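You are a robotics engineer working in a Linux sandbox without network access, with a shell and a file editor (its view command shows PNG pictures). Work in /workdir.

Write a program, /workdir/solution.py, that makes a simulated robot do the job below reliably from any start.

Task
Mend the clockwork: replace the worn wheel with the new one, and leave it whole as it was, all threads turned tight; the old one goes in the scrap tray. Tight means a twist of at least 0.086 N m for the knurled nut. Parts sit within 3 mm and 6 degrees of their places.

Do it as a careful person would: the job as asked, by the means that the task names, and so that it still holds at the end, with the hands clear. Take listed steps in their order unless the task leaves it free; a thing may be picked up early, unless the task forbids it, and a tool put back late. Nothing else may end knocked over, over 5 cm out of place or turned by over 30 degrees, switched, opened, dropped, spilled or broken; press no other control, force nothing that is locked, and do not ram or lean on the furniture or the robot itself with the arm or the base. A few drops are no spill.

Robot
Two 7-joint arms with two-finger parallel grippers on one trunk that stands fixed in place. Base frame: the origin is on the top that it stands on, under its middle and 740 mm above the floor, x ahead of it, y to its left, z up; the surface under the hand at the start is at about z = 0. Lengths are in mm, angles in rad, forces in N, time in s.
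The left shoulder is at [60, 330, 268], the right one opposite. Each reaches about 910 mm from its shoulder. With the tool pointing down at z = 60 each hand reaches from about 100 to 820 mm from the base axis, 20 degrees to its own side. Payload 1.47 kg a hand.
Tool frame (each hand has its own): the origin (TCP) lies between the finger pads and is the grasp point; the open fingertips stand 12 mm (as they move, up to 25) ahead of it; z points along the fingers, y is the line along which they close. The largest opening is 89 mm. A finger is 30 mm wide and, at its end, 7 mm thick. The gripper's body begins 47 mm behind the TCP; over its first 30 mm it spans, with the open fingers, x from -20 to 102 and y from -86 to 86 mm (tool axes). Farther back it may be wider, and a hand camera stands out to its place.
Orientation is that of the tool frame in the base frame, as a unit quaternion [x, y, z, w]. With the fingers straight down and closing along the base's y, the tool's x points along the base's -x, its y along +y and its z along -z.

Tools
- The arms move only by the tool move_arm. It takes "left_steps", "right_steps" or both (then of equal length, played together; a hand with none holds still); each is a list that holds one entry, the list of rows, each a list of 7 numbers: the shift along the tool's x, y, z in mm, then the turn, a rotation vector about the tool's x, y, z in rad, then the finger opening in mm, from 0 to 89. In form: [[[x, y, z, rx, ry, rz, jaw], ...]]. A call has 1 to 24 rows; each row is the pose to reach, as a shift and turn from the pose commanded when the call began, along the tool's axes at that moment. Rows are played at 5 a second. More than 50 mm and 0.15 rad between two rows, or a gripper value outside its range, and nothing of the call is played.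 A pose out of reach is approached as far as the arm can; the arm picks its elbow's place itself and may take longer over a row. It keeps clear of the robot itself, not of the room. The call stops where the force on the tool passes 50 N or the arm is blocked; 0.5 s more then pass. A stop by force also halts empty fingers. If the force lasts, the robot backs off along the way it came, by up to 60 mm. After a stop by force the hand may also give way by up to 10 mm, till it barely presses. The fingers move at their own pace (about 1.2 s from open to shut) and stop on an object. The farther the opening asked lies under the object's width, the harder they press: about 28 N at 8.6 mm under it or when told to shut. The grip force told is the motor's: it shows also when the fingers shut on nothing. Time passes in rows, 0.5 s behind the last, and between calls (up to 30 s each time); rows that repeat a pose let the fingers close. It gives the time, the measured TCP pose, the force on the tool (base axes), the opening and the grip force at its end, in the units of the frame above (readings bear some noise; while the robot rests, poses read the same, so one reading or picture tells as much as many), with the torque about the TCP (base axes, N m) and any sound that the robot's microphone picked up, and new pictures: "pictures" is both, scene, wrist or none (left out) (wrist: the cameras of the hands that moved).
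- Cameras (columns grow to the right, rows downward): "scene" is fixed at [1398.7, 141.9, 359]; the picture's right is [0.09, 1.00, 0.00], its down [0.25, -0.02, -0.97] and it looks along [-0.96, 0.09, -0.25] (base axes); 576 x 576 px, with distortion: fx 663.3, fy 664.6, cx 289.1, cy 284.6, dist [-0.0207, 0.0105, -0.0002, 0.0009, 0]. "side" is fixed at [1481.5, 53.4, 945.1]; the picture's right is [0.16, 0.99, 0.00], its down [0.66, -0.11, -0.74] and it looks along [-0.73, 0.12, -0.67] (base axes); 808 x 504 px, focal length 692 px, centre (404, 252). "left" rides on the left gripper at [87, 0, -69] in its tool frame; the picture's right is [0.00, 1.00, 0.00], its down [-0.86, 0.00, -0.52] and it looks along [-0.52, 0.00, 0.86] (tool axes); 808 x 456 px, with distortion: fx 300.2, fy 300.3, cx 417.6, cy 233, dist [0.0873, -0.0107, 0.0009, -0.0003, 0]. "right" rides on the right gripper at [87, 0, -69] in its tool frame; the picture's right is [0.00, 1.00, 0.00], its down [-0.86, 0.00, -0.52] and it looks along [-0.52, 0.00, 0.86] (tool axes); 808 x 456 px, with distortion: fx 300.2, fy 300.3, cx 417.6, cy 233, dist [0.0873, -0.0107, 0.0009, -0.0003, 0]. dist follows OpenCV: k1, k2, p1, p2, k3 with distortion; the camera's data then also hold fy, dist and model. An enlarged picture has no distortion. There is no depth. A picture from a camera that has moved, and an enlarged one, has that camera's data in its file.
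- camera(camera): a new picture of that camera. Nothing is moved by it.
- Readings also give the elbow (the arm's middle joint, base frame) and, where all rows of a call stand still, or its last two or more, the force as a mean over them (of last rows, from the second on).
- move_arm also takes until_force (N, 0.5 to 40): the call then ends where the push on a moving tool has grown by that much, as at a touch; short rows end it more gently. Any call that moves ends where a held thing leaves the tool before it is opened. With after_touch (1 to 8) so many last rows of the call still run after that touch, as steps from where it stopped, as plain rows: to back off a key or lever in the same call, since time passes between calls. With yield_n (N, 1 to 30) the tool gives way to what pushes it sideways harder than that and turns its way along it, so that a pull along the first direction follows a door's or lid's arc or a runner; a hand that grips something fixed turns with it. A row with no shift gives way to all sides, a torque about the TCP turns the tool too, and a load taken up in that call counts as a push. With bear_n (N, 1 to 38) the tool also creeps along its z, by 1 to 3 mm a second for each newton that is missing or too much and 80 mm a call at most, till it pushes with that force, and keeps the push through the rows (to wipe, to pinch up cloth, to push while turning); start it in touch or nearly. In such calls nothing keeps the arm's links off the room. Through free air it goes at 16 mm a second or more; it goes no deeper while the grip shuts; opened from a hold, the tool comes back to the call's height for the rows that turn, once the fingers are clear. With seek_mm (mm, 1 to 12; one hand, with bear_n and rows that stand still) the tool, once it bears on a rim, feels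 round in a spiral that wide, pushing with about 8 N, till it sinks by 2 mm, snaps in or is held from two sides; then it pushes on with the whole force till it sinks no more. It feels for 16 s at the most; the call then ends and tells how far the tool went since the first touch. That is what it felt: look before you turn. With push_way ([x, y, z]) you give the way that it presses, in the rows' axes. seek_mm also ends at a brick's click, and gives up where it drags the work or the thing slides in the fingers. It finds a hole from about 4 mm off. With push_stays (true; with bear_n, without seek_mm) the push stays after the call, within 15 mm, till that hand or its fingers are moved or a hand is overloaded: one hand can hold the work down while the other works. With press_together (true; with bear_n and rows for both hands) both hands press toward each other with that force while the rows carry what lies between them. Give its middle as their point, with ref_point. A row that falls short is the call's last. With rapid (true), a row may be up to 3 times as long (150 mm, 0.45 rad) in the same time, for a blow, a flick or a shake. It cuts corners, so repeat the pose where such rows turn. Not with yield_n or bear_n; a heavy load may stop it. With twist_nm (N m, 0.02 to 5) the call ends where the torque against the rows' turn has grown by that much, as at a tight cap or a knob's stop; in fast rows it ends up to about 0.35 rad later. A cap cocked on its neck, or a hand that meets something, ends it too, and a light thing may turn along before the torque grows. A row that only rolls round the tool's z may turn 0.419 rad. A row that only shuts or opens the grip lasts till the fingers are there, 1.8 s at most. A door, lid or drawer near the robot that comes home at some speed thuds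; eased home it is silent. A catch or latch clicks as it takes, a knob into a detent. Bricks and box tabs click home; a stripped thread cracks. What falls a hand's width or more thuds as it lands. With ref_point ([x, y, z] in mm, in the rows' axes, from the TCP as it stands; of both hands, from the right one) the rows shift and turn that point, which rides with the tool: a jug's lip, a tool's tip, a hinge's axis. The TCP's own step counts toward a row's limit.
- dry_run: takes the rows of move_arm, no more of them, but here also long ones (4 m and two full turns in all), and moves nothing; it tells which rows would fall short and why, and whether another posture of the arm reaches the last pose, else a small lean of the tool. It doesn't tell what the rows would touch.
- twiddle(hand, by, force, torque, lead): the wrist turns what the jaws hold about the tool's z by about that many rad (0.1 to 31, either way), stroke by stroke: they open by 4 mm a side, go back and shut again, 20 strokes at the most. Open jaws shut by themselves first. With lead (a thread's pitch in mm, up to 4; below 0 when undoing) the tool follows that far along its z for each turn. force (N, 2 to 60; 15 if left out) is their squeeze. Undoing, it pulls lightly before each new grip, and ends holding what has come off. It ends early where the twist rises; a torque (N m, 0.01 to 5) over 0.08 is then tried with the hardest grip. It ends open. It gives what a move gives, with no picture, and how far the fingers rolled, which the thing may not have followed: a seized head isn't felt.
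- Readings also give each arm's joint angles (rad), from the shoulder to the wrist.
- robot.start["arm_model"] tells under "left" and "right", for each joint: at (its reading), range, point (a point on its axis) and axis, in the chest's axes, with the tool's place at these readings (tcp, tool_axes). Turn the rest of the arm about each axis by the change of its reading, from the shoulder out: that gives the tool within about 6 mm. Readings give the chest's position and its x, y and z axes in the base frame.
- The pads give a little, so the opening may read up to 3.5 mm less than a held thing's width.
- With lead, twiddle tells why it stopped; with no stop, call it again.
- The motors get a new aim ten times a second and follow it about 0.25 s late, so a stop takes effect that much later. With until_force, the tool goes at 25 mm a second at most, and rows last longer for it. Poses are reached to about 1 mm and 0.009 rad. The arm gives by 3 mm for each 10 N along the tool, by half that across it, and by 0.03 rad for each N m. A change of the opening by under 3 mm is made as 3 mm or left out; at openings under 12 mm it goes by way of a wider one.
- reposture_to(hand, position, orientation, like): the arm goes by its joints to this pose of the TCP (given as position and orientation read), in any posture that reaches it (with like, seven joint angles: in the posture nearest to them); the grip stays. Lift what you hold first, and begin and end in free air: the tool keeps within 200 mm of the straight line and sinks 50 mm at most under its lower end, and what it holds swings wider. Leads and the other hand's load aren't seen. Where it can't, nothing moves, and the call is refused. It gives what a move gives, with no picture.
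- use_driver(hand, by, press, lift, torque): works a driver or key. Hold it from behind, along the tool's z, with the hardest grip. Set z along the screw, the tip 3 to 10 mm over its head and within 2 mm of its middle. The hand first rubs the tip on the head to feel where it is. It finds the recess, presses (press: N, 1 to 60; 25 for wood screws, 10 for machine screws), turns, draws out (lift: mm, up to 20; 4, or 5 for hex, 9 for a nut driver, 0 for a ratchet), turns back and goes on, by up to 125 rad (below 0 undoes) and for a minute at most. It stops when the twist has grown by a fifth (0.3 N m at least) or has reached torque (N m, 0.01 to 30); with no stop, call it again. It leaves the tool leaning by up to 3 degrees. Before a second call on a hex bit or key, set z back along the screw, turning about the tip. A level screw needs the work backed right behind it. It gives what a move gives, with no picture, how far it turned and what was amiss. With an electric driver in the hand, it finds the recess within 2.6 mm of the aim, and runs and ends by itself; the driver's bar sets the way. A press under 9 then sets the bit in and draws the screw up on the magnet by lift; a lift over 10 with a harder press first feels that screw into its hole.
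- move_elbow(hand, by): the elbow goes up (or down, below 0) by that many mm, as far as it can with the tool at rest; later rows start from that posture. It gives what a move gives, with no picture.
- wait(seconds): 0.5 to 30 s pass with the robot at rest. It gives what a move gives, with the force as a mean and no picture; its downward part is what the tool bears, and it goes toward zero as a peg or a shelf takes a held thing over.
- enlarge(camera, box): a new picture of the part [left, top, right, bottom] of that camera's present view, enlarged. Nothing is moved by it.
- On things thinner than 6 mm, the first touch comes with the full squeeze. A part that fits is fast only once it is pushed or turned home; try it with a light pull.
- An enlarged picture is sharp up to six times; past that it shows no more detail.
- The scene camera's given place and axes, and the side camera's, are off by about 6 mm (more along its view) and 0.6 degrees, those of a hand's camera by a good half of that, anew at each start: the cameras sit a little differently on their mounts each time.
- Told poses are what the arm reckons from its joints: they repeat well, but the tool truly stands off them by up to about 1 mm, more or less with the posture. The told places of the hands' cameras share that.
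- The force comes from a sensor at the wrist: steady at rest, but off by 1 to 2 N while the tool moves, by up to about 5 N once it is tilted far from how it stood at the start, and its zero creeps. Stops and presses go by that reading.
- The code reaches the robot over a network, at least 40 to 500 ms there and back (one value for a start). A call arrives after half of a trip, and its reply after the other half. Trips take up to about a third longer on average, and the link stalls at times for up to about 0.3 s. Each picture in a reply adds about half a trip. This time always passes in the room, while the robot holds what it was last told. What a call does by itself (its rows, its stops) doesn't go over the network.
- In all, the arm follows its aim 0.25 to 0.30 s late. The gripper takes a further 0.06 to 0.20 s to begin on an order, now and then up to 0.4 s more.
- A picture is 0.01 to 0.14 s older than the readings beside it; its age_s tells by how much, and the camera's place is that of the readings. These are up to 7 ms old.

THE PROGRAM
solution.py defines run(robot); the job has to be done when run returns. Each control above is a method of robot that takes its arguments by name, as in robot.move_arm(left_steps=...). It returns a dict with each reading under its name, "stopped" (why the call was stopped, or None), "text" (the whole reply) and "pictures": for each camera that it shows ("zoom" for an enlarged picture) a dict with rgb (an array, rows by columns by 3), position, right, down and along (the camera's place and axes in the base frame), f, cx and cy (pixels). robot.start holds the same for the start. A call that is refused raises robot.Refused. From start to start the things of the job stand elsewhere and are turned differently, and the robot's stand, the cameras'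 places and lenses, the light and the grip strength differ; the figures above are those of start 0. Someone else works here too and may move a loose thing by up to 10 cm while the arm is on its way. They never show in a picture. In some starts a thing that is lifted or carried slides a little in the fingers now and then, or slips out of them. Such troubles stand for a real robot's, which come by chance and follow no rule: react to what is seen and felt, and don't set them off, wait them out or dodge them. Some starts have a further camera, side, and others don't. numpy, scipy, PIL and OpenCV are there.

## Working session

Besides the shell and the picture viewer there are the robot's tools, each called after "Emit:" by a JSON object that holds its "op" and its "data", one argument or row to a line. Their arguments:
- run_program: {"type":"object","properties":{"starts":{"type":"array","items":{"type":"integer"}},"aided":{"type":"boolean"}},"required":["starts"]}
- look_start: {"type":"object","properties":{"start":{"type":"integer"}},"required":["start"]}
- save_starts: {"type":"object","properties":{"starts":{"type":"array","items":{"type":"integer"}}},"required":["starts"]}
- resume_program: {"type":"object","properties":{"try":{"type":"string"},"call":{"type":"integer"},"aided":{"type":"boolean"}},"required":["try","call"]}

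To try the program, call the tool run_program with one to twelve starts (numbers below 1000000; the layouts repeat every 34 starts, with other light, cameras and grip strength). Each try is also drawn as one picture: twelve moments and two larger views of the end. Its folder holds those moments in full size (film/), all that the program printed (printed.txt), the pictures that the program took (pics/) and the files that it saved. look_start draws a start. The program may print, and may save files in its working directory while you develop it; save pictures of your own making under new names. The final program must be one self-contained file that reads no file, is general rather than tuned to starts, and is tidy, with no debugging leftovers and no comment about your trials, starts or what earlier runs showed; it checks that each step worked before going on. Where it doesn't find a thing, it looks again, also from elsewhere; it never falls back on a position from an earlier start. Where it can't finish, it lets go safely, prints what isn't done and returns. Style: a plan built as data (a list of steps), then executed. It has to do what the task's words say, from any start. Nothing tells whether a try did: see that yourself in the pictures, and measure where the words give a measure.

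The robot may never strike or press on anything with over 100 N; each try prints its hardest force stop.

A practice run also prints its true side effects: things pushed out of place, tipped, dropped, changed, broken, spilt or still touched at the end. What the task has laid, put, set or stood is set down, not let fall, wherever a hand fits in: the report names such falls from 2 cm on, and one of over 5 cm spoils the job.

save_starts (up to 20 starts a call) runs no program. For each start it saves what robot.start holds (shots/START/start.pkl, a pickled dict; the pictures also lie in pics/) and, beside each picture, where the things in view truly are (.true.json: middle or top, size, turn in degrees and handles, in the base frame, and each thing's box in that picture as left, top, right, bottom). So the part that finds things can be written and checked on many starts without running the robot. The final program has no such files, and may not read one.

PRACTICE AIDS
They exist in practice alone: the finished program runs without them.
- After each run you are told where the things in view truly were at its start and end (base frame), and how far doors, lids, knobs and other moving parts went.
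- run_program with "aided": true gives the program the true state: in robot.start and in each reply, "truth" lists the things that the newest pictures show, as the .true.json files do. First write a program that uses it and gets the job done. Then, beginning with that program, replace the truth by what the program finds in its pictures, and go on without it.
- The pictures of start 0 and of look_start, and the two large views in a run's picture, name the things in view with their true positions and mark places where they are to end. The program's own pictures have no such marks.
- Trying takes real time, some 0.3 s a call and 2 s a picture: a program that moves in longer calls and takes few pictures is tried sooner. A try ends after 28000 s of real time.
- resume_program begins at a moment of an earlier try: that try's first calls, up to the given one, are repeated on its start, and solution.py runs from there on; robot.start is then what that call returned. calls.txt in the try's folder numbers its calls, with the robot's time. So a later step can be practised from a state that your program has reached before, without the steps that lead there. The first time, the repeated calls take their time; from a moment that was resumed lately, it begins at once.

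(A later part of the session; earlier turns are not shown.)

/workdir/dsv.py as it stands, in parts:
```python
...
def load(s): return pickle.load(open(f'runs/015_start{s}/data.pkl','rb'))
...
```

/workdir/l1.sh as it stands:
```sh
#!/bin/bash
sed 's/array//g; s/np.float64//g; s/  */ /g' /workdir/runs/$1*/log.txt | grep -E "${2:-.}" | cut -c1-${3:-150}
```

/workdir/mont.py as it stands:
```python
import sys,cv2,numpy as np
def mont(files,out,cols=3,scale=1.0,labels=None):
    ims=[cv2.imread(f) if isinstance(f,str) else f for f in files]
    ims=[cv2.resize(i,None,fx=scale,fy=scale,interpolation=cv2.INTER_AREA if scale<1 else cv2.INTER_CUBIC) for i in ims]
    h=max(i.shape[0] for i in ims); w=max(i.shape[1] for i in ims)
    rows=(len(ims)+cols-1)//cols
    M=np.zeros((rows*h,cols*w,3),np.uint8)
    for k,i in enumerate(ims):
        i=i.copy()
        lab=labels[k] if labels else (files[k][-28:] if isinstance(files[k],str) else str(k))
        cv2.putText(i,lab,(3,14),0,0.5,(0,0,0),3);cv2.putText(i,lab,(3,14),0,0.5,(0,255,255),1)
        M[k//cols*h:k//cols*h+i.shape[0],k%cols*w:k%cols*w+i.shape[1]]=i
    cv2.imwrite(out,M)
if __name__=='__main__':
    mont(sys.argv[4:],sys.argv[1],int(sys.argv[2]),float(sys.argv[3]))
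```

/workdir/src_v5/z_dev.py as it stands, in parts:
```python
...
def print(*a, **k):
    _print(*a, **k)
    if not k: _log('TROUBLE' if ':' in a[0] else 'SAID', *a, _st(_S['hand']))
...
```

Emit:
{"op": "run_program", "data": {
  "starts": [294,295,278,282,272,283,290,302,273,275,277,280]
}}

```text
start 294: the program ran to its end; ended at 971 s after 404 calls; force stops 0; side effects: none; picture: runs/037_start294/film.png
truly, at the start (base frame, mm): barrel wheel middle [431.0, 212.0, 50.0], turned 45.0 degrees; six spoke wheel middle [457.0, 238.0, 53.0], turned 45.0 degrees; escape wheel middle [501.0, 282.0, 60.0], turned 45.0 degrees; new wheel middle [368.0, 110.0, 33.0], turned 173.0 degrees; movement bridge middle [463.0, 244.0, 85.0], turned 45.0 degrees; knurled nut middle [398.0, 179.0, 98.0], turned 45.0 degrees; knurled nut middle [528.0, 309.0, 98.0], turned 45.0 degrees; worn wheel middle [480.0, 261.0, 57.0], turned 45.0 degrees; scrap tray top [661.0, 258.0, 16.0], turned 45.0 degrees; clock leaflet middle [330.0, 376.0, 133.0], turned 45.0 degrees; clockwork middle [463.0, 244.0, 55.0], turned 45.0 degrees; green project board middle [506.0, 202.0, 16.0], turned 45.0 degrees; scrap tray middle [661.0, 258.0, 23.0], turned 45.0 degrees
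truly, at the end (base frame, mm): barrel wheel middle [432.0, 212.0, 50.0], turned 45.0 degrees; six spoke wheel middle [457.0, 237.0, 53.0], turned 45.0 degrees; escape wheel middle [502.0, 282.0, 60.0], turned 45.0 degrees; new wheel middle [481.0, 260.0, 57.0], turned 172.0 degrees; movement bridge middle [464.0, 244.0, 84.0], turned 45.0 degrees; knurled nut middle [399.0, 179.0, 98.0], turned 75.0 degrees; knurled nut middle [529.0, 309.0, 98.0], turned 71.0 degrees; worn wheel middle [651.0, 257.0, 37.0], turned 0.0 degrees; scrap tray top [661.0, 258.0, 16.0], turned 45.0 degrees; clockwork middle [464.0, 244.0, 55.0], turned 45.0 degrees; green project board middle [506.0, 201.0, 16.0], turned 45.0 degrees; scrap tray middle [661.0, 258.0, 23.0], turned 45.0 degrees; clock leaflet middle [330.0, 376.0, 133.0], turned 45.0 degrees
The clockwork is mended.

start 295: the program ran to its end; ended at 852 s after 417 calls; force stops 0; side effects: none; picture: runs/037_start295/film.png
truly, at the start (base frame, mm): barrel wheel middle [502.0, 212.0, 50.0], turned 45.0 degrees; six spoke wheel middle [528.0, 238.0, 53.0], turned 45.0 degrees; escape wheel middle [572.0, 282.0, 60.0], turned 45.0 degrees; new wheel middle [587.0, 68.0, 33.0], turned -127.0 degrees; movement bridge middle [534.0, 244.0, 85.0], turned 45.0 degrees; knurled nut middle [469.0, 179.0, 98.0], turned 45.0 degrees; knurled nut middle [599.0, 309.0, 98.0], turned 45.0 degrees; worn wheel middle [551.0, 261.0, 57.0], turned 45.0 degrees; scrap tray top [732.0, 258.0, 16.0], turned 45.0 degrees; clock leaflet middle [308.0, 328.0, 133.0], turned 40.0 degrees; clockwork middle [534.0, 244.0, 55.0], turned 45.0 degrees; green project board middle [576.0, 202.0, 16.0], turned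 45.0 degrees
truly, at the end (base frame, mm): barrel wheel middle [502.0, 212.0, 50.0], turned 45.0 degrees; six spoke wheel middle [528.0, 237.0, 53.0], turned 45.0 degrees; escape wheel middle [573.0, 282.0, 60.0], turned 45.0 degrees; new wheel middle [551.0, 260.0, 57.0], turned -127.0 degrees; movement bridge middle [535.0, 243.0, 84.0], turned 45.0 degrees; knurled nut middle [469.0, 178.0, 98.0], turned 76.0 degrees; knurled nut middle [599.0, 308.0, 98.0], turned 74.0 degrees; worn wheel middle [722.0, 256.0, 37.0], turned 0.0 degrees; scrap tray top [732.0, 258.0, 16.0], turned 45.0 degrees; clockwork middle [534.0, 243.0, 55.0], turned 45.0 degrees; green project board middle [576.0, 201.0, 16.0], turned 45.0 degrees; scrap tray middle [732.0, 258.0, 23.0], turned 45.0 degrees; clock leaflet middle [308.0, 328.0, 133.0], turned 40.0 degrees
The clockwork is mended.

start 278: the program ran to its end; ended at 633 s after 324 calls; force stops 0; side effects: none; picture: runs/037_start278/film.png
truly, at the start (base frame, mm): barrel wheel middle [502.0, 283.0, 50.0], turned 45.0 degrees; six spoke wheel middle [527.0, 308.0, 53.0], turned 45.0 degrees; escape wheel middle [572.0, 353.0, 60.0], turned 45.0 degrees; new wheel middle [411.0, 192.0, 33.0], turned -129.0 degrees; movement bridge middle [534.0, 315.0, 85.0], turned 45.0 degrees; knurled nut middle [469.0, 250.0, 98.0], turned 45.0 degrees; knurled nut middle [599.0, 380.0, 98.0], turned 45.0 degrees; worn wheel middle [551.0, 332.0, 57.0], turned 45.0 degrees; scrap tray top [732.0, 329.0, 16.0], turned 45.0 degrees; clock leaflet middle [327.0, 489.0, 133.0], turned 44.0 degrees; clockwork middle [534.0, 315.0, 55.0], turned 45.0 degrees; green project board middle [576.0, 272.0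, 16.0], turned 45.0 degrees
truly, at the end (base frame, mm): barrel wheel middle [502.0, 283.0, 50.0], turned 45.0 degrees; six spoke wheel middle [527.0, 308.0, 53.0], turned 45.0 degrees; escape wheel middle [666.0, 259.0, 36.0], turned 45.0 degrees; new wheel middle [123.0, -264.0, 21.0], turned 126.0 degrees; movement bridge middle [292.0, 71.0, 6.0], turned 45.0 degrees; knurled nut middle [565.0, 157.0, 20.0], turned 97.0 degrees; knurled nut middle [657.0, 428.0, 20.0], turned 97.0 degrees; worn wheel middle [722.0, 327.0, 37.0], turned 0.0 degrees; scrap tray top [732.0, 329.0, 16.0], turned 45.0 degrees; clockwork middle [534.0, 315.0, 55.0], turned 45.0 degrees; green project board middle [576.0, 272.0, 16.0], turned 45.0 degrees; scrap tray middle [732.0, 329.0, 23.0], turned 45.0 degrees; clock leaflet middle [327.0, 489.0, 133.0], turned 44.0 degrees
fit the new wheel: the new wheel does not stand where it stood
fit the new wheel: the left hand did not get where it was sent (out of reach)
fit the new wheel: the left hand did not get where it was sent (out of reach)
fit the new wheel: the left hand did not get where it was sent (out of reach)
fit the new wheel: the left hand did not get where it was sent (out of reach)
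fit the new wheel: the left hand did not get where it was sent (out of reach)
fit the new wheel: the left hand did not get where it was sent (out of reach)
fit the new wheel: the left hand did not get where it was sent (out of reach)
fit the new wheel: the left hand did not get where it was sent (out of reach)
fit the new wheel: the left hand did not get where it was sent (out of reach)
Not done: fit the new wheel; refit the escape wheel; refit the bridge; screw the far nut tight; screw the near nut tight; take the hand clear
take the hand clear: the left hand did not get where it was sent (out of reach)
take the hand clear: the left hand did not get where it was sent (out of reach)
take the hand clear: the left hand did not get where it was sent (out of reach)
take the hand clear: the left hand did not get where it was sent (out of reach)
take the hand clear: the left hand did not get where it was sent (out of reach)
take the hand clear: the left hand did not get where it was sent (out of reach)
take the hand clear: the left hand did not get where it was sent (out of reach)
take the hand clear: the left hand did not get where it was sent (out of reach)
take the hand clear: the left hand did not get where it was sent (out of reach)
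take the hand clear: the left hand did not get where it was sent (out of reach)

start 282: the program ran to its end; ended at 1017 s after 488 calls; force stops 0; side effects: none; picture: runs/037_start282/film.png
truly, at the start (base frame, mm): barrel wheel middle [502.0, 212.0, 50.0], turned 45.0 degrees; six spoke wheel middle [527.0, 238.0, 53.0], turned 45.0 degrees; escape wheel middle [572.0, 282.0, 60.0], turned 45.0 degrees; new wheel middle [472.0, 38.0, 33.0], turned -147.0 degrees; movement bridge middle [534.0, 244.0, 85.0], turned 45.0 degrees; knurled nut middle [469.0, 179.0, 98.0], turned 45.0 degrees; knurled nut middle [599.0, 309.0, 98.0], turned 45.0 degrees; worn wheel middle [551.0, 261.0, 57.0], turned 45.0 degrees; scrap tray top [732.0, 258.0, 16.0], turned 45.0 degrees; clock leaflet middle [346.0, 438.0, 133.0], turned 41.0 degrees; clockwork middle [534.0, 244.0, 55.0], turned 45.0 degrees; green project board middle [576.0, 202.0, 16.0], turned 45.0 degrees; scrap tray middle [732.0, 258.0, 23.0], turned 45.0 degrees
truly, at the end (base frame, mm): barrel wheel middle [502.0, 212.0, 50.0], turned 45.0 degrees; six spoke wheel middle [527.0, 238.0, 53.0], turned 45.0 degrees; escape wheel middle [572.0, 282.0, 60.0], turned 45.0 degrees; new wheel middle [551.0, 261.0, 57.0], turned -102.0 degrees; movement bridge middle [534.0, 244.0, 85.0], turned 45.0 degrees; knurled nut middle [517.0, 137.0, 20.0], turned 118.0 degrees; knurled nut middle [599.0, 309.0, 98.0], turned 79.0 degrees; worn wheel middle [721.0, 257.0, 37.0], turned 0.0 degrees; scrap tray top [732.0, 258.0, 16.0], turned 45.0 degrees; clockwork middle [534.0, 244.0, 55.0], turned 45.0 degrees; green project board middle [576.0, 202.0, 16.0], turned 45.0 degrees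; scrap tray middle [732.0, 258.0, 23.0], turned 45.0 degrees; clock leaflet middle [346.0, 438.0, 133.0], turned 41.0 degrees
unscrew the near nut: it slipped out of the fingers
unscrew the near nut: it slipped out of the fingers
screw the near nut tight: the fingers met something on their way to the near nut
screw the near nut tight: the fingers met something on their way to the near nut
screw the near nut tight: the fingers met something on their way to the near nut
screw the near nut tight: the fingers met something on their way to the near nut
screw the near nut tight: the fingers met something on their way to the near nut
screw the near nut tight: the fingers met something on their way to the near nut
screw the near nut tight: the fingers met something on their way to the near nut
screw the near nut tight: the fingers met something on their way to the near nut
screw the near nut tight: the fingers met something on their way to the near nut
screw the near nut tight: the fingers met something on their way to the near nut
Not done: screw the near nut tight; take the hand clear

start 272: the program ran to its end; ended at 905 s after 397 calls; force stops 0; side effects: none; picture: runs/037_start272/film.png
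truly, at the start (base frame, mm): barrel wheel middle [573.0, 212.0, 50.0], turned 45.0 degrees; six spoke wheel middle [598.0, 238.0, 53.0], turned 45.0 degrees; escape wheel middle [643.0, 282.0, 60.0], turned 45.0 degrees; new wheel middle [518.0, -35.0, 21.0], turned -85.0 degrees; movement bridge middle [605.0, 244.0, 85.0], turned 45.0 degrees; knurled nut middle [540.0, 179.0, 98.0], turned 45.0 degrees; knurled nut middle [670.0, 309.0, 98.0], turned 45.0 degrees; worn wheel middle [622.0, 261.0, 57.0], turned 45.0 degrees; scrap tray top [803.0, 258.0, 16.0], turned 45.0 degrees; clock leaflet middle [479.0, 473.0, 133.0], turned 34.0 degrees; clockwork middle [605.0, 244.0, 55.0], turned 45.0 degrees; green project board middle [647.0, 202.0, 16.0], turned 45.0 degrees
truly, at the end (base frame, mm): barrel wheel middle [572.0, 212.0, 50.0], turned 45.0 degrees; six spoke wheel middle [598.0, 238.0, 53.0], turned 45.0 degrees; escape wheel middle [643.0, 282.0, 60.0], turned 44.0 degrees; new wheel middle [621.0, 260.0, 57.0], turned -85.0 degrees; movement bridge middle [605.0, 244.0, 84.0], turned 45.0 degrees; knurled nut middle [539.0, 179.0, 98.0], turned 77.0 degrees; knurled nut middle [670.0, 309.0, 98.0], turned 76.0 degrees; worn wheel middle [782.0, 258.0, 32.0], turned 7.0 degrees; scrap tray top [802.0, 258.0, 16.0], turned 45.0 degrees; clockwork middle [604.0, 244.0, 55.0], turned 45.0 degrees; green project board middle [647.0, 201.0, 16.0], turned 45.0 degrees; scrap tray middle [802.0, 258.0, 23.0], turned 45.0 degrees; clock leaflet middle [479.0, 473.0, 133.0], turned 34.0 degrees
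The clockwork is mended.

start 283: the program ran to its end; ended at 872 s after 432 calls; force stops 0; side effects: none; picture: runs/037_start283/film.png
truly, at the start (base frame, mm): barrel wheel middle [573.0, 212.0, 50.0], turned 45.0 degrees; six spoke wheel middle [598.0, 238.0, 53.0], turned 45.0 degrees; escape wheel middle [643.0, 282.0, 60.0], turned 45.0 degrees; new wheel middle [597.0, 69.0, 33.0], turned 1.0 degrees; movement bridge middle [605.0, 244.0, 85.0], turned 45.0 degrees; knurled nut middle [539.0, 179.0, 98.0], turned 45.0 degrees; knurled nut middle [670.0, 309.0, 98.0], turned 45.0 degrees; worn wheel middle [621.0, 261.0, 57.0], turned 45.0 degrees; scrap tray top [803.0, 258.0, 16.0], turned 45.0 degrees; iron heat dial middle [399.0, 994.0, 179.0], turned to 0.0 degrees (shut 0.0, open 270.0); iron middle [410.0, 1004.0, 176.0], turned -135.0 degrees; clock leaflet middle [504.0, 468.0, 133.0], turned 32.0 degrees; clockwork middle [605.0, 244.0, 55.0], turned 45.0 degrees; green project board middle [647.0, 202.0, 16.0], turned 45.0 degrees
truly, at the end (base frame, mm): barrel wheel middle [573.0, 213.0, 50.0], turned 45.0 degrees; six spoke wheel middle [598.0, 238.0, 53.0], turned 45.0 degrees; escape wheel middle [643.0, 283.0, 60.0], turned 45.0 degrees; new wheel middle [621.0, 262.0, 57.0], turned 1.0 degrees; movement bridge middle [605.0, 245.0, 84.0], turned 45.0 degrees; knurled nut middle [540.0, 179.0, 98.0], turned 76.0 degrees; knurled nut middle [669.0, 310.0, 98.0], turned 74.0 degrees; worn wheel middle [782.0, 259.0, 32.0], turned 11.0 degrees; scrap tray top [802.0, 258.0, 16.0], turned 45.0 degrees; clockwork middle [604.0, 245.0, 55.0], turned 45.0 degrees; green project board middle [647.0, 202.0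, 16.0], turned 45.0 degrees; scrap tray middle [802.0, 258.0, 23.0], turned 45.0 degrees; clock leaflet middle [504.0, 468.0, 133.0], turned 32.0 degrees
truly, parts that move: iron heat dial turns from 0 (shut) to 270 (open) degrees: 0 at the start, 0 to 0 on the way, 0 at the end
lift off the bridge: it slipped out of the fingers
put the worn wheel in the scrap tray: it slipped out of the fingers
The clockwork is mended.

start 290: the program ran to its end; ended at 1042 s after 500 calls; force stops 0; side effects: none; picture: runs/037_start290/film.png
truly, at the start (base frame, mm): barrel wheel middle [573.0, 212.0, 50.0], turned 45.0 degrees; six spoke wheel middle [598.0, 238.0, 53.0], turned 45.0 degrees; escape wheel middle [643.0, 282.0, 60.0], turned 45.0 degrees; new wheel middle [521.0, -13.0, 21.0], turned -152.0 degrees; movement bridge middle [605.0, 244.0, 85.0], turned 45.0 degrees; knurled nut middle [540.0, 179.0, 98.0], turned 45.0 degrees; knurled nut middle [670.0, 309.0, 98.0], turned 45.0 degrees; worn wheel middle [622.0, 261.0, 57.0], turned 45.0 degrees; scrap tray top [803.0, 258.0, 16.0], turned 45.0 degrees; clock leaflet middle [486.0, 481.0, 133.0], turned 59.0 degrees; clockwork middle [605.0, 244.0, 55.0], turned 45.0 degrees
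truly, at the end (base frame, mm): barrel wheel middle [573.0, 212.0, 50.0], turned 45.0 degrees; six spoke wheel middle [598.0, 238.0, 53.0], turned 45.0 degrees; escape wheel middle [642.0, 283.0, 60.0], turned 44.0 degrees; new wheel middle [621.0, 261.0, 57.0], turned -152.0 degrees; movement bridge middle [604.0, 243.0, 84.0], turned 45.0 degrees; knurled nut middle [539.0, 179.0, 98.0], turned -89.0 degrees; knurled nut middle [669.0, 309.0, 98.0], turned 77.0 degrees; worn wheel middle [781.0, 257.0, 32.0], turned 8.0 degrees; scrap tray top [803.0, 258.0, 16.0], turned 45.0 degrees; clockwork middle [604.0, 244.0, 55.0], turned 45.0 degrees; green project board middle [647.0, 201.0, 16.0], turned 45.0 degrees; scrap tray middle [803.0, 258.0, 23.0], turned 45.0 degrees; clock leaflet middle [486.0, 481.0, 133.0], turned 59.0 degrees
put the worn wheel in the scrap tray: it slipped out of the fingers
screw the far nut tight: the far nut has slid between the fingers
screw the near nut tight: the near nut has slid between the fingers
The clockwork is mended.

start 302: the program ran to its end; ended at 949 s after 435 calls; force stops 0; side effects: none; picture: runs/037_start302/film.png
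truly, at the start (base frame, mm): barrel wheel middle [573.0, 212.0, 50.0], turned 45.0 degrees; six spoke wheel middle [598.0, 238.0, 53.0], turned 45.0 degrees; escape wheel middle [643.0, 282.0, 60.0], turned 45.0 degrees; new wheel middle [498.0, 115.0, 33.0], turned -104.0 degrees; movement bridge middle [605.0, 244.0, 85.0], turned 45.0 degrees; knurled nut middle [540.0, 179.0, 98.0], turned 45.0 degrees; knurled nut middle [670.0, 309.0, 98.0], turned 45.0 degrees; worn wheel middle [622.0, 261.0, 57.0], turned 45.0 degrees; scrap tray top [803.0, 258.0, 16.0], turned 45.0 degrees; clock leaflet middle [501.0, 468.0, 133.0], turned 42.0 degrees; clockwork middle [605.0, 244.0, 55.0], turned 45.0 degrees
truly, at the end (base frame, mm): barrel wheel middle [573.0, 212.0, 50.0], turned 45.0 degrees; six spoke wheel middle [598.0, 238.0, 53.0], turned 45.0 degrees; escape wheel middle [643.0, 282.0, 60.0], turned 45.0 degrees; new wheel middle [622.0, 261.0, 57.0], turned -104.0 degrees; movement bridge middle [605.0, 244.0, 84.0], turned 45.0 degrees; knurled nut middle [539.0, 179.0, 98.0], turned 75.0 degrees; knurled nut middle [670.0, 309.0, 98.0], turned 75.0 degrees; worn wheel middle [787.0, 258.0, 32.0], turned 8.0 degrees; scrap tray top [803.0, 258.0, 16.0], turned 45.0 degrees; clockwork middle [604.0, 244.0, 55.0], turned 45.0 degrees; green project board middle [647.0, 202.0, 16.0], turned 45.0 degrees; scrap tray middle [803.0, 258.0, 23.0], turned 45.0 degrees; clock leaflet middle [501.0, 468.0, 133.0], turned 42.0 degrees
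screw the near nut tight: it slipped out of the fingers
The clockwork is mended.

start 273: the program ran to its end; ended at 842 s after 392 calls; force stops 0; side effects: none; picture: runs/037_start273/film.png
truly, at the start (base frame, mm): barrel wheel middle [502.0, 212.0, 50.0], turned 45.0 degrees; six spoke wheel middle [527.0, 238.0, 53.0], turned 45.0 degrees; escape wheel middle [572.0, 282.0, 60.0], turned 45.0 degrees; new wheel middle [521.0, 79.0, 33.0], turned 89.0 degrees; movement bridge middle [534.0, 244.0, 85.0], turned 45.0 degrees; knurled nut middle [469.0, 179.0, 98.0], turned 45.0 degrees; knurled nut middle [599.0, 309.0, 98.0], turned 45.0 degrees; worn wheel middle [551.0, 261.0, 57.0], turned 45.0 degrees; scrap tray top [672.0, 191.0, 16.0], turned -71.0 degrees; clock leaflet middle [349.0, 448.0, 133.0], turned 56.0 degrees; clockwork middle [534.0, 244.0, 55.0], turned 45.0 degrees; green project board middle [576.0, 202.0, 16.0], turned 45.0 degrees; scrap tray middle [672.0, 191.0, 23.0], turned -71.0 degrees
truly, at the end (base frame, mm): barrel wheel middle [502.0, 212.0, 50.0], turned 45.0 degrees; six spoke wheel middle [527.0, 238.0, 53.0], turned 45.0 degrees; escape wheel middle [572.0, 282.0, 60.0], turned 46.0 degrees; new wheel middle [551.0, 261.0, 57.0], turned 89.0 degrees; movement bridge middle [534.0, 244.0, 84.0], turned 45.0 degrees; knurled nut middle [469.0, 179.0, 98.0], turned 78.0 degrees; knurled nut middle [598.0, 309.0, 98.0], turned 76.0 degrees; worn wheel middle [662.0, 193.0, 37.0], turned 1.0 degrees; scrap tray top [672.0, 191.0, 16.0], turned -71.0 degrees; scrap tray middle [672.0, 191.0, 23.0], turned -71.0 degrees; clockwork middle [533.0, 244.0, 55.0], turned 45.0 degrees; green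 project board middle [576.0, 202.0, 16.0], turned 45.0 degrees; clock leaflet middle [349.0, 448.0, 133.0], turned 56.0 degrees
The clockwork is mended.

start 275: the program ran to its end; ended at 784 s after 407 calls; force stops 0; side effects: none; picture: runs/037_start275/film.png
truly, at the start (base frame, mm): barrel wheel middle [431.0, 212.0, 50.0], turned 45.0 degrees; six spoke wheel middle [457.0, 238.0, 53.0], turned 45.0 degrees; escape wheel middle [501.0, 282.0, 60.0], turned 45.0 degrees; new wheel middle [372.0, 58.0, 33.0], turned -149.0 degrees; movement bridge middle [463.0, 244.0, 85.0], turned 45.0 degrees; knurled nut middle [398.0, 179.0, 98.0], turned 45.0 degrees; knurled nut middle [528.0, 309.0, 98.0], turned 45.0 degrees; worn wheel middle [480.0, 261.0, 57.0], turned 45.0 degrees; scrap tray top [661.0, 258.0, 16.0], turned 45.0 degrees; clock leaflet middle [323.0, 499.0, 133.0], turned 29.0 degrees; clockwork middle [463.0, 244.0, 55.0], turned 45.0 degrees; green project board middle [506.0, 202.0, 16.0], turned 45.0 degrees; scrap tray middle [661.0, 258.0, 23.0], turned 45.0 degrees
truly, at the end (base frame, mm): barrel wheel middle [431.0, 212.0, 50.0], turned 45.0 degrees; six spoke wheel middle [457.0, 238.0, 53.0], turned 45.0 degrees; escape wheel middle [501.0, 282.0, 60.0], turned 45.0 degrees; new wheel middle [480.0, 261.0, 57.0], turned -149.0 degrees; movement bridge middle [463.0, 245.0, 84.0], turned 45.0 degrees; knurled nut middle [398.0, 179.0, 98.0], turned 76.0 degrees; knurled nut middle [528.0, 309.0, 98.0], turned 75.0 degrees; worn wheel middle [650.0, 258.0, 37.0], turned 0.0 degrees; scrap tray top [661.0, 258.0, 16.0], turned 45.0 degrees; clockwork middle [463.0, 244.0, 55.0], turned 45.0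 degrees; green project board middle [506.0, 202.0, 16.0], turned 45.0 degrees; scrap tray middle [661.0, 258.0, 23.0], turned 45.0 degrees; clock leaflet middle [323.0, 499.0, 133.0], turned 29.0 degrees
The clockwork is mended.

start 277: the program ran to its end; ended at 1184 s after 564 calls; force stops 0; side effects: none; picture: runs/037_start277/film.png
truly, at the start (base frame, mm): barrel wheel middle [537.0, 177.0, 50.0], turned 45.0 degrees; six spoke wheel middle [563.0, 202.0, 53.0], turned 45.0 degrees; escape wheel middle [607.0, 247.0, 60.0], turned 45.0 degrees; new wheel middle [444.0, 10.0, 21.0], turned -100.0 degrees; movement bridge middle [569.0, 209.0, 85.0], turned 45.0 degrees; knurled nut middle [504.0, 144.0, 98.0], turned 45.0 degrees; knurled nut middle [634.0, 274.0, 98.0], turned 45.0 degrees; worn wheel middle [586.0, 226.0, 57.0], turned 45.0 degrees; scrap tray top [767.0, 223.0, 16.0], turned 45.0 degrees; clock leaflet middle [456.0, 466.0, 133.0], turned 46.0 degrees
truly, at the end (base frame, mm): barrel wheel middle [537.0, 177.0, 50.0], turned 45.0 degrees; six spoke wheel middle [562.0, 202.0, 53.0], turned 45.0 degrees; escape wheel middle [607.0, 247.0, 60.0], turned 45.0 degrees; new wheel middle [586.0, 226.0, 57.0], turned 104.0 degrees; movement bridge middle [569.0, 209.0, 84.0], turned 45.0 degrees; knurled nut middle [504.0, 144.0, 98.0], turned -140.0 degrees; knurled nut middle [634.0, 274.0, 98.0], turned 79.0 degrees; worn wheel middle [761.0, 220.0, 37.0], turned 0.0 degrees; scrap tray top [767.0, 223.0, 16.0], turned 45.0 degrees; clockwork middle [569.0, 209.0, 55.0], turned 45.0 degrees; green project board middle [611.0, 166.0, 16.0], turned 45.0 degrees; scrap tray middle [767.0, 223.0, 23.0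], turned 45.0 degrees; clock leaflet middle [456.0, 466.0, 133.0], turned 46.0 degrees
fit the new wheel: the fingers missed the new wheel
fit the new wheel: the new wheel does not stand where it stood
screw the near nut tight: the near nut does not get tight
The clockwork is mended.

start 280: the program ran to its end; ended at 821 s after 395 calls; force stops 0; side effects: none; picture: runs/037_start280/film.png
truly, at the start (base frame, mm): barrel wheel middle [502.0, 212.0, 50.0], turned 45.0 degrees; six spoke wheel middle [527.0, 238.0, 53.0], turned 45.0 degrees; escape wheel middle [572.0, 282.0, 60.0], turned 45.0 degrees; new wheel middle [467.0, 8.0, 33.0], turned -159.0 degrees; movement bridge middle [534.0, 244.0, 85.0], turned 45.0 degrees; knurled nut middle [469.0, 179.0, 98.0], turned 45.0 degrees; knurled nut middle [599.0, 309.0, 98.0], turned 45.0 degrees; worn wheel middle [551.0, 261.0, 57.0], turned 45.0 degrees; scrap tray top [732.0, 258.0, 16.0], turned 45.0 degrees; clock leaflet middle [367.0, 439.0, 133.0], turned 51.0 degrees; clockwork middle [534.0, 244.0, 55.0], turned 45.0 degrees; green project board middle [576.0, 202.0, 16.0], turned 45.0 degrees
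truly, at the end (base frame, mm): barrel wheel middle [501.0, 213.0, 50.0], turned 45.0 degrees; six spoke wheel middle [527.0, 238.0, 53.0], turned 45.0 degrees; escape wheel middle [571.0, 282.0, 60.0], turned 45.0 degrees; new wheel middle [550.0, 261.0, 57.0], turned -159.0 degrees; movement bridge middle [534.0, 244.0, 84.0], turned 45.0 degrees; knurled nut middle [468.0, 179.0, 98.0], turned 78.0 degrees; knurled nut middle [598.0, 309.0, 98.0], turned 76.0 degrees; worn wheel middle [721.0, 258.0, 37.0], turned 0.0 degrees; scrap tray top [732.0, 258.0, 16.0], turned 45.0 degrees; clockwork middle [533.0, 244.0, 55.0], turned 45.0 degrees; green project board middle [576.0, 202.0, 16.0], turned 45.0 degrees; scrap tray middle [732.0, 258.0, 23.0], turned 45.0 degrees; clock leaflet middle [367.0, 439.0, 133.0], turned 51.0 degrees
The clockwork is mended.
```

```bash
cd /workdir && ./l1.sh 037_start278 "." 190 | awk '/STEP put the worn/{p=1} p' | head -90
```

```text
 165 364.0 STEP put the worn wheel in the scrap tray
 167 368.7 strays True [(([-161., -122.]), ([23., 23.]))]
 169 374.7 clock [533.95 315.35] 44.94
 171 376.1 rings 0.47
 171 376.1 sight (([23.05, -0.31, 77. ]), ([-0.95, -0.31, 0. ]), 45.2)
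 171 376.1 onpin worn wheel (([23.05, -0.31, 77. ]), ([-0.95, -0.31]))
 173 379.9 feel to 91.5 False p [550.8 330.9 91.6] e [ 0.31 -0.51 0.1 ] F [0. 0.3 0.3] Tz 0.0 w 23.1
 174 381.4 jaw 2 p [550.5 331.1 91.5] e [ 0.01 -0.31 -0. ] F [-1. 1.3 0.5] Tz 0.0 w 12.8 gf 27.2
 175 381.4 rings 0.44
 175 381.4 sight (([23.02, -0.47, 77. ]), ([-0.03, -0.16, 0. ]), 45.2)
 175 381.4 hold worn wheel [ 0.22 -0.02 14.5 ] tilt [-0.17 -0.19]
 176 382.5 nudge [-0.18 0.2 0. ] 0 p [550.5 331.1 91.5] e [ 0.19 -0.51 -0. ] F [-1.3 1.6 0.3] Tz 0.0 w 12.8
 177 384.2 feel to 103.5 False p [550.3 331.4 103.4] e [-0.01 -0.21 -0.1 ] F [ 0.2 0.3 -0.8] Tz -0.01 w 12.8
 178 386.0 feel to 115.5 False p [550.3 331.1 115.8] e [-0.01 -0.51 0.3 ] F [ 0.2 0.2 -0.7] Tz -0.01 w 12.8
 179 387.6 feel to 127.5 False p [550.6 331.7 128.2] e [0.29 0.09 0.7 ] F [-0.1 -0.1 -0.5] Tz -0.01 w 12.8
 180 389.4 feel to 139.5 False p [550.9 331.4 139.6] e [ 0.59 -0.21 0.1 ] F [ 0. 0.2 -0.7] Tz -0.01 w 12.8
 181 390.4 feel to 144.0 False p [550.7 331.1 144.2] e [ 0.39 -0.51 0.2 ] F [ 0. 0.2 -0.7] Tz -0.02 w 12.8
 181 390.4 PIN worn wheel [23.05 -0.31] [23.02 -0.47]
 181 390.4 way worn wheel 23,0,98 23,-28,98 23,-57,73 23,-86,48 42,-99,73 70,-105,74 98,-112,49 126,-119,48 140,-122,61
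 183 394.8 traycheck [2.2 1.46]
 185 401.2 feel to 66.5 True p [720.8 327.6 71.4] e [ 0.61 -0.33 0. ] F [0.2 0.3 0.6] Tz -0.01 w 12.8
 185 401.2 lower worn wheel [ 140.86 -122.74 16. ] p [720.8 327.6 71.4] e [ 0.61 -0.33 0. ] F [0.2 0.3 0.6] Tz -0.01 w 12.8
 186 402.5 jaw 23 p [720.8 327.6 71.3] e [ 0.61 -0.33 -0.1 ] F [0. 0.2 0.2] Tz -0.01 w 23.1 gf 0.0
 189 407.9 ELBOW [ 0.4 0.23 -0.23] [ 0.54 0.25 -0.39] [-0.07 -0.72 0.2 ] dt 1.0 
 190 407.9 strays True [(([-161., -122.]), ([23., 23.]))]
 190 407.9 places worn wheel [([ 150.3 , -121.08])]
 190 407.9 in tray True
 190 407.9 STEP fit the new wheel
 192 411.3 strays True [(([-161., -122.]), ([23., 24.]))]
 194 416.3 clock [534.02 315.25] 44.97
 194 416.3 handiest 0 of 8 [-177.9 5.08 67.5 ]
 196 418.9 rings 0.74
 196 418.9 sight (([-174.63, -0.71, 53. ]), ([ 3.27, -5.79, 0. ]), 44.9)
 199 421.8 rings 0.10
 199 421.8 sight None
 199 421.8 pinpoint new wheel False [404.56 193.14 53. ]
 199 421.8 TROUBLE fit the new wheel: the new wheel does not stand where it stood p [411.2 191.5 108.2] e [0.19 0.12 0.16] F [0.2 0.2 0.3] Tz -0.01 w 23.1
 202 425.9 clock [534.15 315.27] 44.96
 204 427.3 rings 0.19
 204 427.3 sight None
 204 427.3 onpin new wheel None
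 206 431.5 strays True [(([-187., -72.]), ([35., 33.])), (([-162., -121.]), ([23., 25.]))]
 206 431.5 places new wheel [([-175.92, -78.8 ])]
 208 438.2 ELBOW [ 0.71 0.03 -0.26] [ 0.71 0.03 -0.26] [-0.19 -0.06 -0.18] dt 1.0 
 209 438.2 rest (([-177.78, -77.27, 26.75]), -93, -82)
 209 438.2 handiest 0 of 2 [-177.78 -77.27 43.75]
 211 441.5 ELBOW [ 0.69 0.14 -0.24] [ 0.81 0.14 -0.36] [ 0.21 -0.06 0.52] dt 1.1 
 212 441.5 rest (([-177.65, -77.42, 26.72]), -96, -83)
 214 445.6 feel to 43.7 False p [463.2 134.9 43.9] e [ 0.03 -0.05 0.18] F [0.3 0.1 0.4] Tz -0.01 w 65.9
 215 445.6 rest (([-177.63, -77.92, 26.49]), -93, -85)
 217 448.5 jaw 34 p [463.7 134.7 43.8] e [0.17 0.08 0.31] F [0.3 0.3 0.5] Tz 0.0 w 44.7 gf 27.5
 218 450.0 WAIST [ 1.26 0.24 31.26] [0.09 0. 1. ] 44.7
 218 450.0 handiest 65 of 78 [-390.11 -79.21 28.56]
 218 450.0 way new wheel -177,-77,75 -205,-78,69 -234,-78,69 -262,-78,19 -290,-78,14 -319,-78,14 -347,-78,14 -375,-79,13 -404,-79,20 -404,-79,20
 220 456.1 ELBOW [0.97 0.19 0. ] [ 1.22 0.2 -0.24] [ 0.44 -0.1 0.2 ] dt 1.1 
 221 457.4 ELBOW [ 1.22 0.2 -0.24] [ 1.32 0.2 -0.34] [ 0.04 -0.3 -0.1 ] dt 1.3 
 221 457.4 way new wheel -404,-79,20 -401,-79,14 -398,-79,14 -395,-79,14 -392,-79,14 -390,-79,20 -390,-79,20
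 223 461.8 ELBOW [ 0.63 0.58 -0.19] [ 0.81 0.61 -0.39] [ 0.73 0.52 -0.23] dt 1.1 
 224 466.3 feel to 23.6 True p [314. -16.8 29.4] e [-0.17 -0.28 0. ] F [1.3 0.2 0.8] Tz -0.14 w 44.7
 224 466.3 lower new wheel [-404. -79. 0.] p [314. -16.8 29.4] e [-0.17 -0.28 0. ] F [1.3 0.2 0.8] Tz -0.14 w 44.7
 225 467.6 jaw 66 p [314. -16.8 29.4] e [-0.17 -0.28 0. ] F [ 1.4 -0.1 0.5] Tz -0.14 w 65.1 gf 0.1
 226 469.1 RAISED [0.749, 0.653, -0.398, 2.072, 1.192, 1.552, -2.798]
 229 478.8 rest None
 230 485.4 JOINTS [0.148, 1.246, 1.662, 1.791, 1.909, -1.583, -3.056] [293. -37.1 149.9]
 231 486.3 JOINTS [0.157, 1.323, 1.719, 1.801, 1.847, -1.651, -3.063] [291.8 -37.1 150. ]
 232 486.3 rest None
 233 490.9 JOINTS [0.176, 0.922, 1.389, 1.749, 2.196, -1.319, -1.787] [292.3 -36.9 149.8]
 234 492.3 JOINTS [0.281, 0.719, 1.119, 1.703, 2.447, -1.175, -2.264] [293.3 -37.6 149.6]
 234 492.3 ELBOW [0.18 0.92 1.39] [0.28 0.72 1.12] [ 0.34 -0.37 -0.36] dt 1.4 
 235 493.5 JOINTS [0.414, 0.602, 0.873, 1.679, 2.635, -1.103, -2.421] [293.1 -37.8 150. ]
 235 493.5 ELBOW [0.28 0.72 1.12] [0.41 0.6 0.87] [ 0.14 -0.57 0.04] dt 1.2 
 236 494.6 JOINTS [0.56, 0.531, 0.639, 1.663, 2.789, -1.065, -2.55] [293.5 -37.3 150. ]
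 236 494.6 ELBOW [0.41 0.6 0.87] [0.56 0.53 0.64] [ 0.54 -0.07 0.04] dt 1.1 
 237 494.6 rest None
 238 498.2 JOINTS [0.141, 0.794, 0.949, 0.923, 2.517, -1.662, -3.058] [487.3 89.9 298.6]
 238 498.2 TROUBLE fit the new wheel: the left hand did not get where it was sent (out of reach) p [487.3 89.9 298.6] e [0. 0. 0.] F [ 0.1 -0.1 0.1] Tz 0.0 w 65.1
 239 502.7 JOINTS [-0.328, 0.716, 0.574, 1.36, 2.752, -1.18, -2.08] [548.1 327.7 149.3]
 240 502.7 clock [534. 315.46] 44.93
 241 504.1 JOINTS [-0.328, 0.744, 0.569, 1.368, 2.737, -1.147, -2.077] [550.9 331. 131. ]
 242 504.1 rings 0.19
 242 504.1 sight None
 242 504.1 onpin new wheel None
 243 507.5 JOINTS [-0.026, 0.892, 0.583, 0.67, 2.695, -1.649, -3.06] [574.8 256. 270.3]
 243 507.5 TROUBLE fit the new wheel: the left hand did not get where it was sent (out of reach) p [574.8 256. 270.3] e [0. 0. 0.] F [0.6 0.4 0.6] Tz -0.01 w 23.5
 244 510.8 JOINTS [-0.305, 0.702, 0.527, 1.361, 2.787, -1.173, -2.098] [547.3 329.1 149.8]
 245 510.8 clock [534.05 315.29] 44.94
 246 512.2 JOINTS [-0.304, 0.733, 0.522, 1.367, 2.77, -1.141, -2.094] [550.3 330.9 131. ]
 247 512.2 rings 0.19
 247 512.2 sight None
 247 512.2 onpin new wheel None
```

View /workdir/runs/037_start278/film.png

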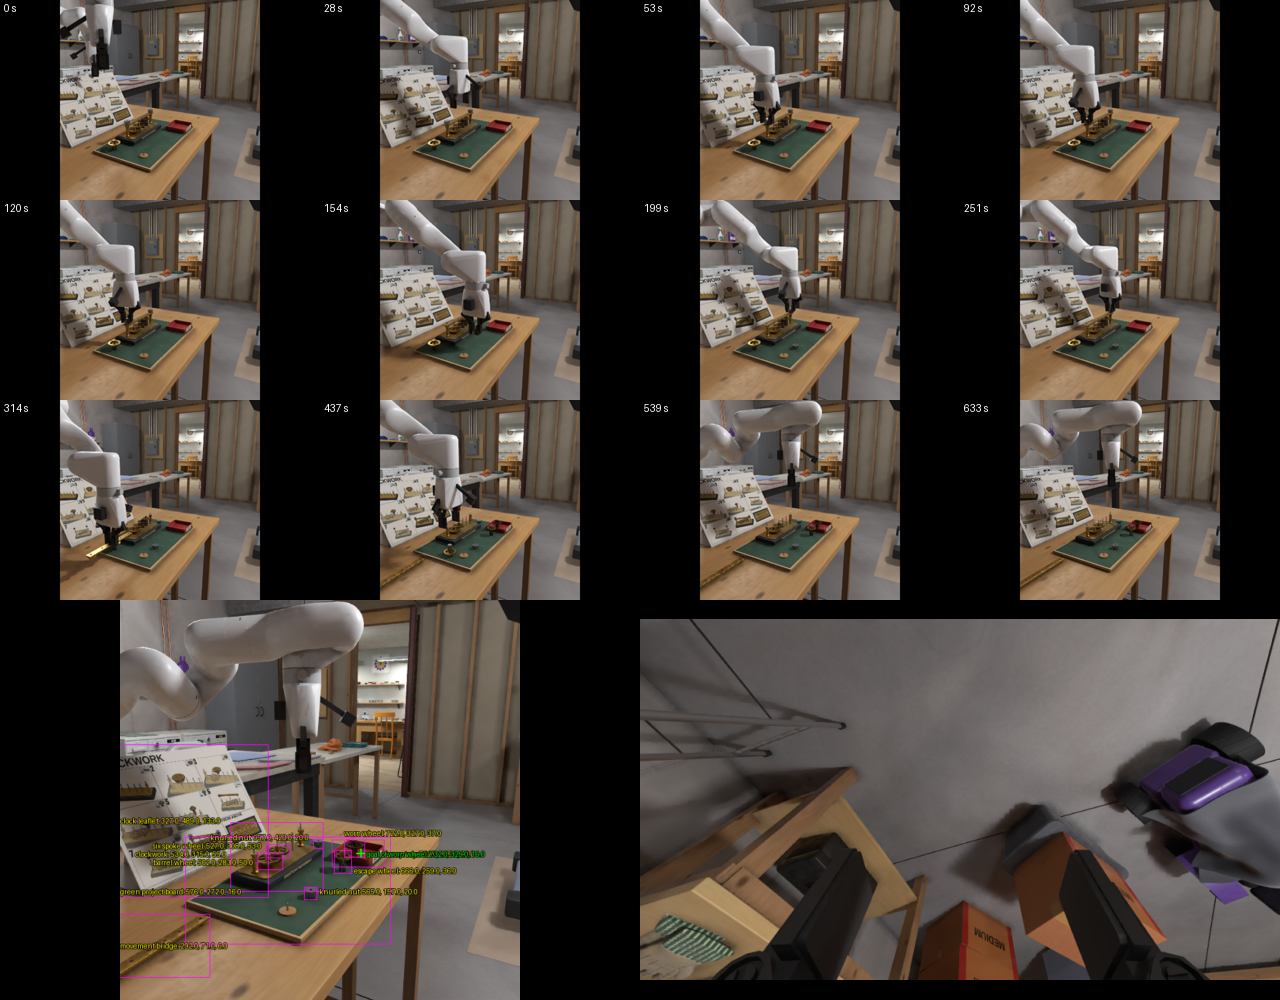

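```bash
cd /workdir && ls runs/037_start278/pics | grep png | awk -F_ '$1+0>=190 && $1+0<=240' | tr '\n' ' '; sed -n 195,240p runs/037_start278/calls.txt | tr '\n' ';'; ls runs/037_start278/pics | wc -l; ls runs/037_start278/pics | tail -5
```

```text
191_zoom.png 203_left.png 206_left.png 208_zoom.png 212_zoom.png 221_left.png 228_left.png 231_left.png 233_left.png 235_zoom.png 238_zoom.png 195 418.9 s move_arm;196 419.1 s enlarge;197 420.7 s move_arm;198 421.8 s move_arm;199 422.0 s enlarge;200 423.6 s move_arm;201 425.9 s move_arm;202 426.0 s camera;203 427.3 s move_arm;204 427.5 s enlarge;205 431.5 s move_arm;206 431.7 s camera;207 437.2 s move_arm;208 438.2 s reposture_to;209 438.3 s enlarge;210 440.4 s move_arm;211 441.5 s reposture_to;212 441.7 s enlarge;213 443.1 s move_arm;214 445.6 s move_arm;215 445.8 s enlarge;216 447.0 s move_arm;217 448.5 s move_arm;218 450.0 s move_arm;219 455.0 s move_arm;220 456.1 s reposture_to;221 457.4 s reposture_to;222 460.7 s move_arm;223 461.8 s reposture_to;224 466.3 s move_arm;225 467.6 s move_arm;226 469.1 s move_arm;227 474.9 s move_arm;228 478.8 s move_arm;229 479.0 s enlarge;230 485.4 s move_arm;231 486.3 s move_arm;232 486.4 s enlarge;233 490.9 s move_arm;234 492.3 s reposture_to;235 493.5 s reposture_to;236 494.6 s reposture_to;237 494.8 s enlarge;238 498.2 s move_arm;239 502.7 s move_arm;240 502.9 s camera;166
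364_zoom.png
367_left.json
367_left.png
370_zoom.json
370_zoom.png
```

```bash
cd /workdir && python3 - <<'E'
import glob,json
for f in sorted(glob.glob('runs/037_start278/pics/*.json')):
    n=int(f.split('/')[-1][:3])
    if 225<n<300:
        d=json.load(open(f)); print(f.split('/')[-1], [round(x) for x in d['position']], end=' | ')
E
```

```text
228_left.json [651, 155, 410] | 231_left.json [651, 155, 410] | 233_left.json [608, 390, 219] | 235_zoom.json [466, 254, 237] | 238_zoom.json [472, 253, 177] | 241_left.json [610, 390, 220] | 243_zoom.json [612, 393, 201] | 245_left.json [650, 154, 409] | 249_zoom.json [526, 74, 219] | 252_zoom.json [521, 70, 163] | 255_zoom.json [518, 67, 113] | 270_zoom.json [355, 24, 220] | 274_zoom.json [263, -119, 219] | 279_zoom.json [359, -94, 219] | 282_left.json [610, 389, 218] | 284_zoom.json [612, 392, 200] | 287_left.json [608, 391, 219] | 290_zoom.json [611, 393, 200] | 293_left.json [609, 390, 220] | 295_zoom.json [613, 392, 201] | 298_left.json [608, 391, 220] | 
```

```bash
cd /workdir && p=runs/037_start278/pics; python3 mont.py v/a.png 3 0.6 $p/235_zoom.png $p/238_zoom.png $p/245_left.png $p/249_zoom.png $p/252_zoom.png $p/255_zoom.png $p/270_zoom.png $p/274_zoom.png $p/279_zoom.png
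```

```text
(no output)
```

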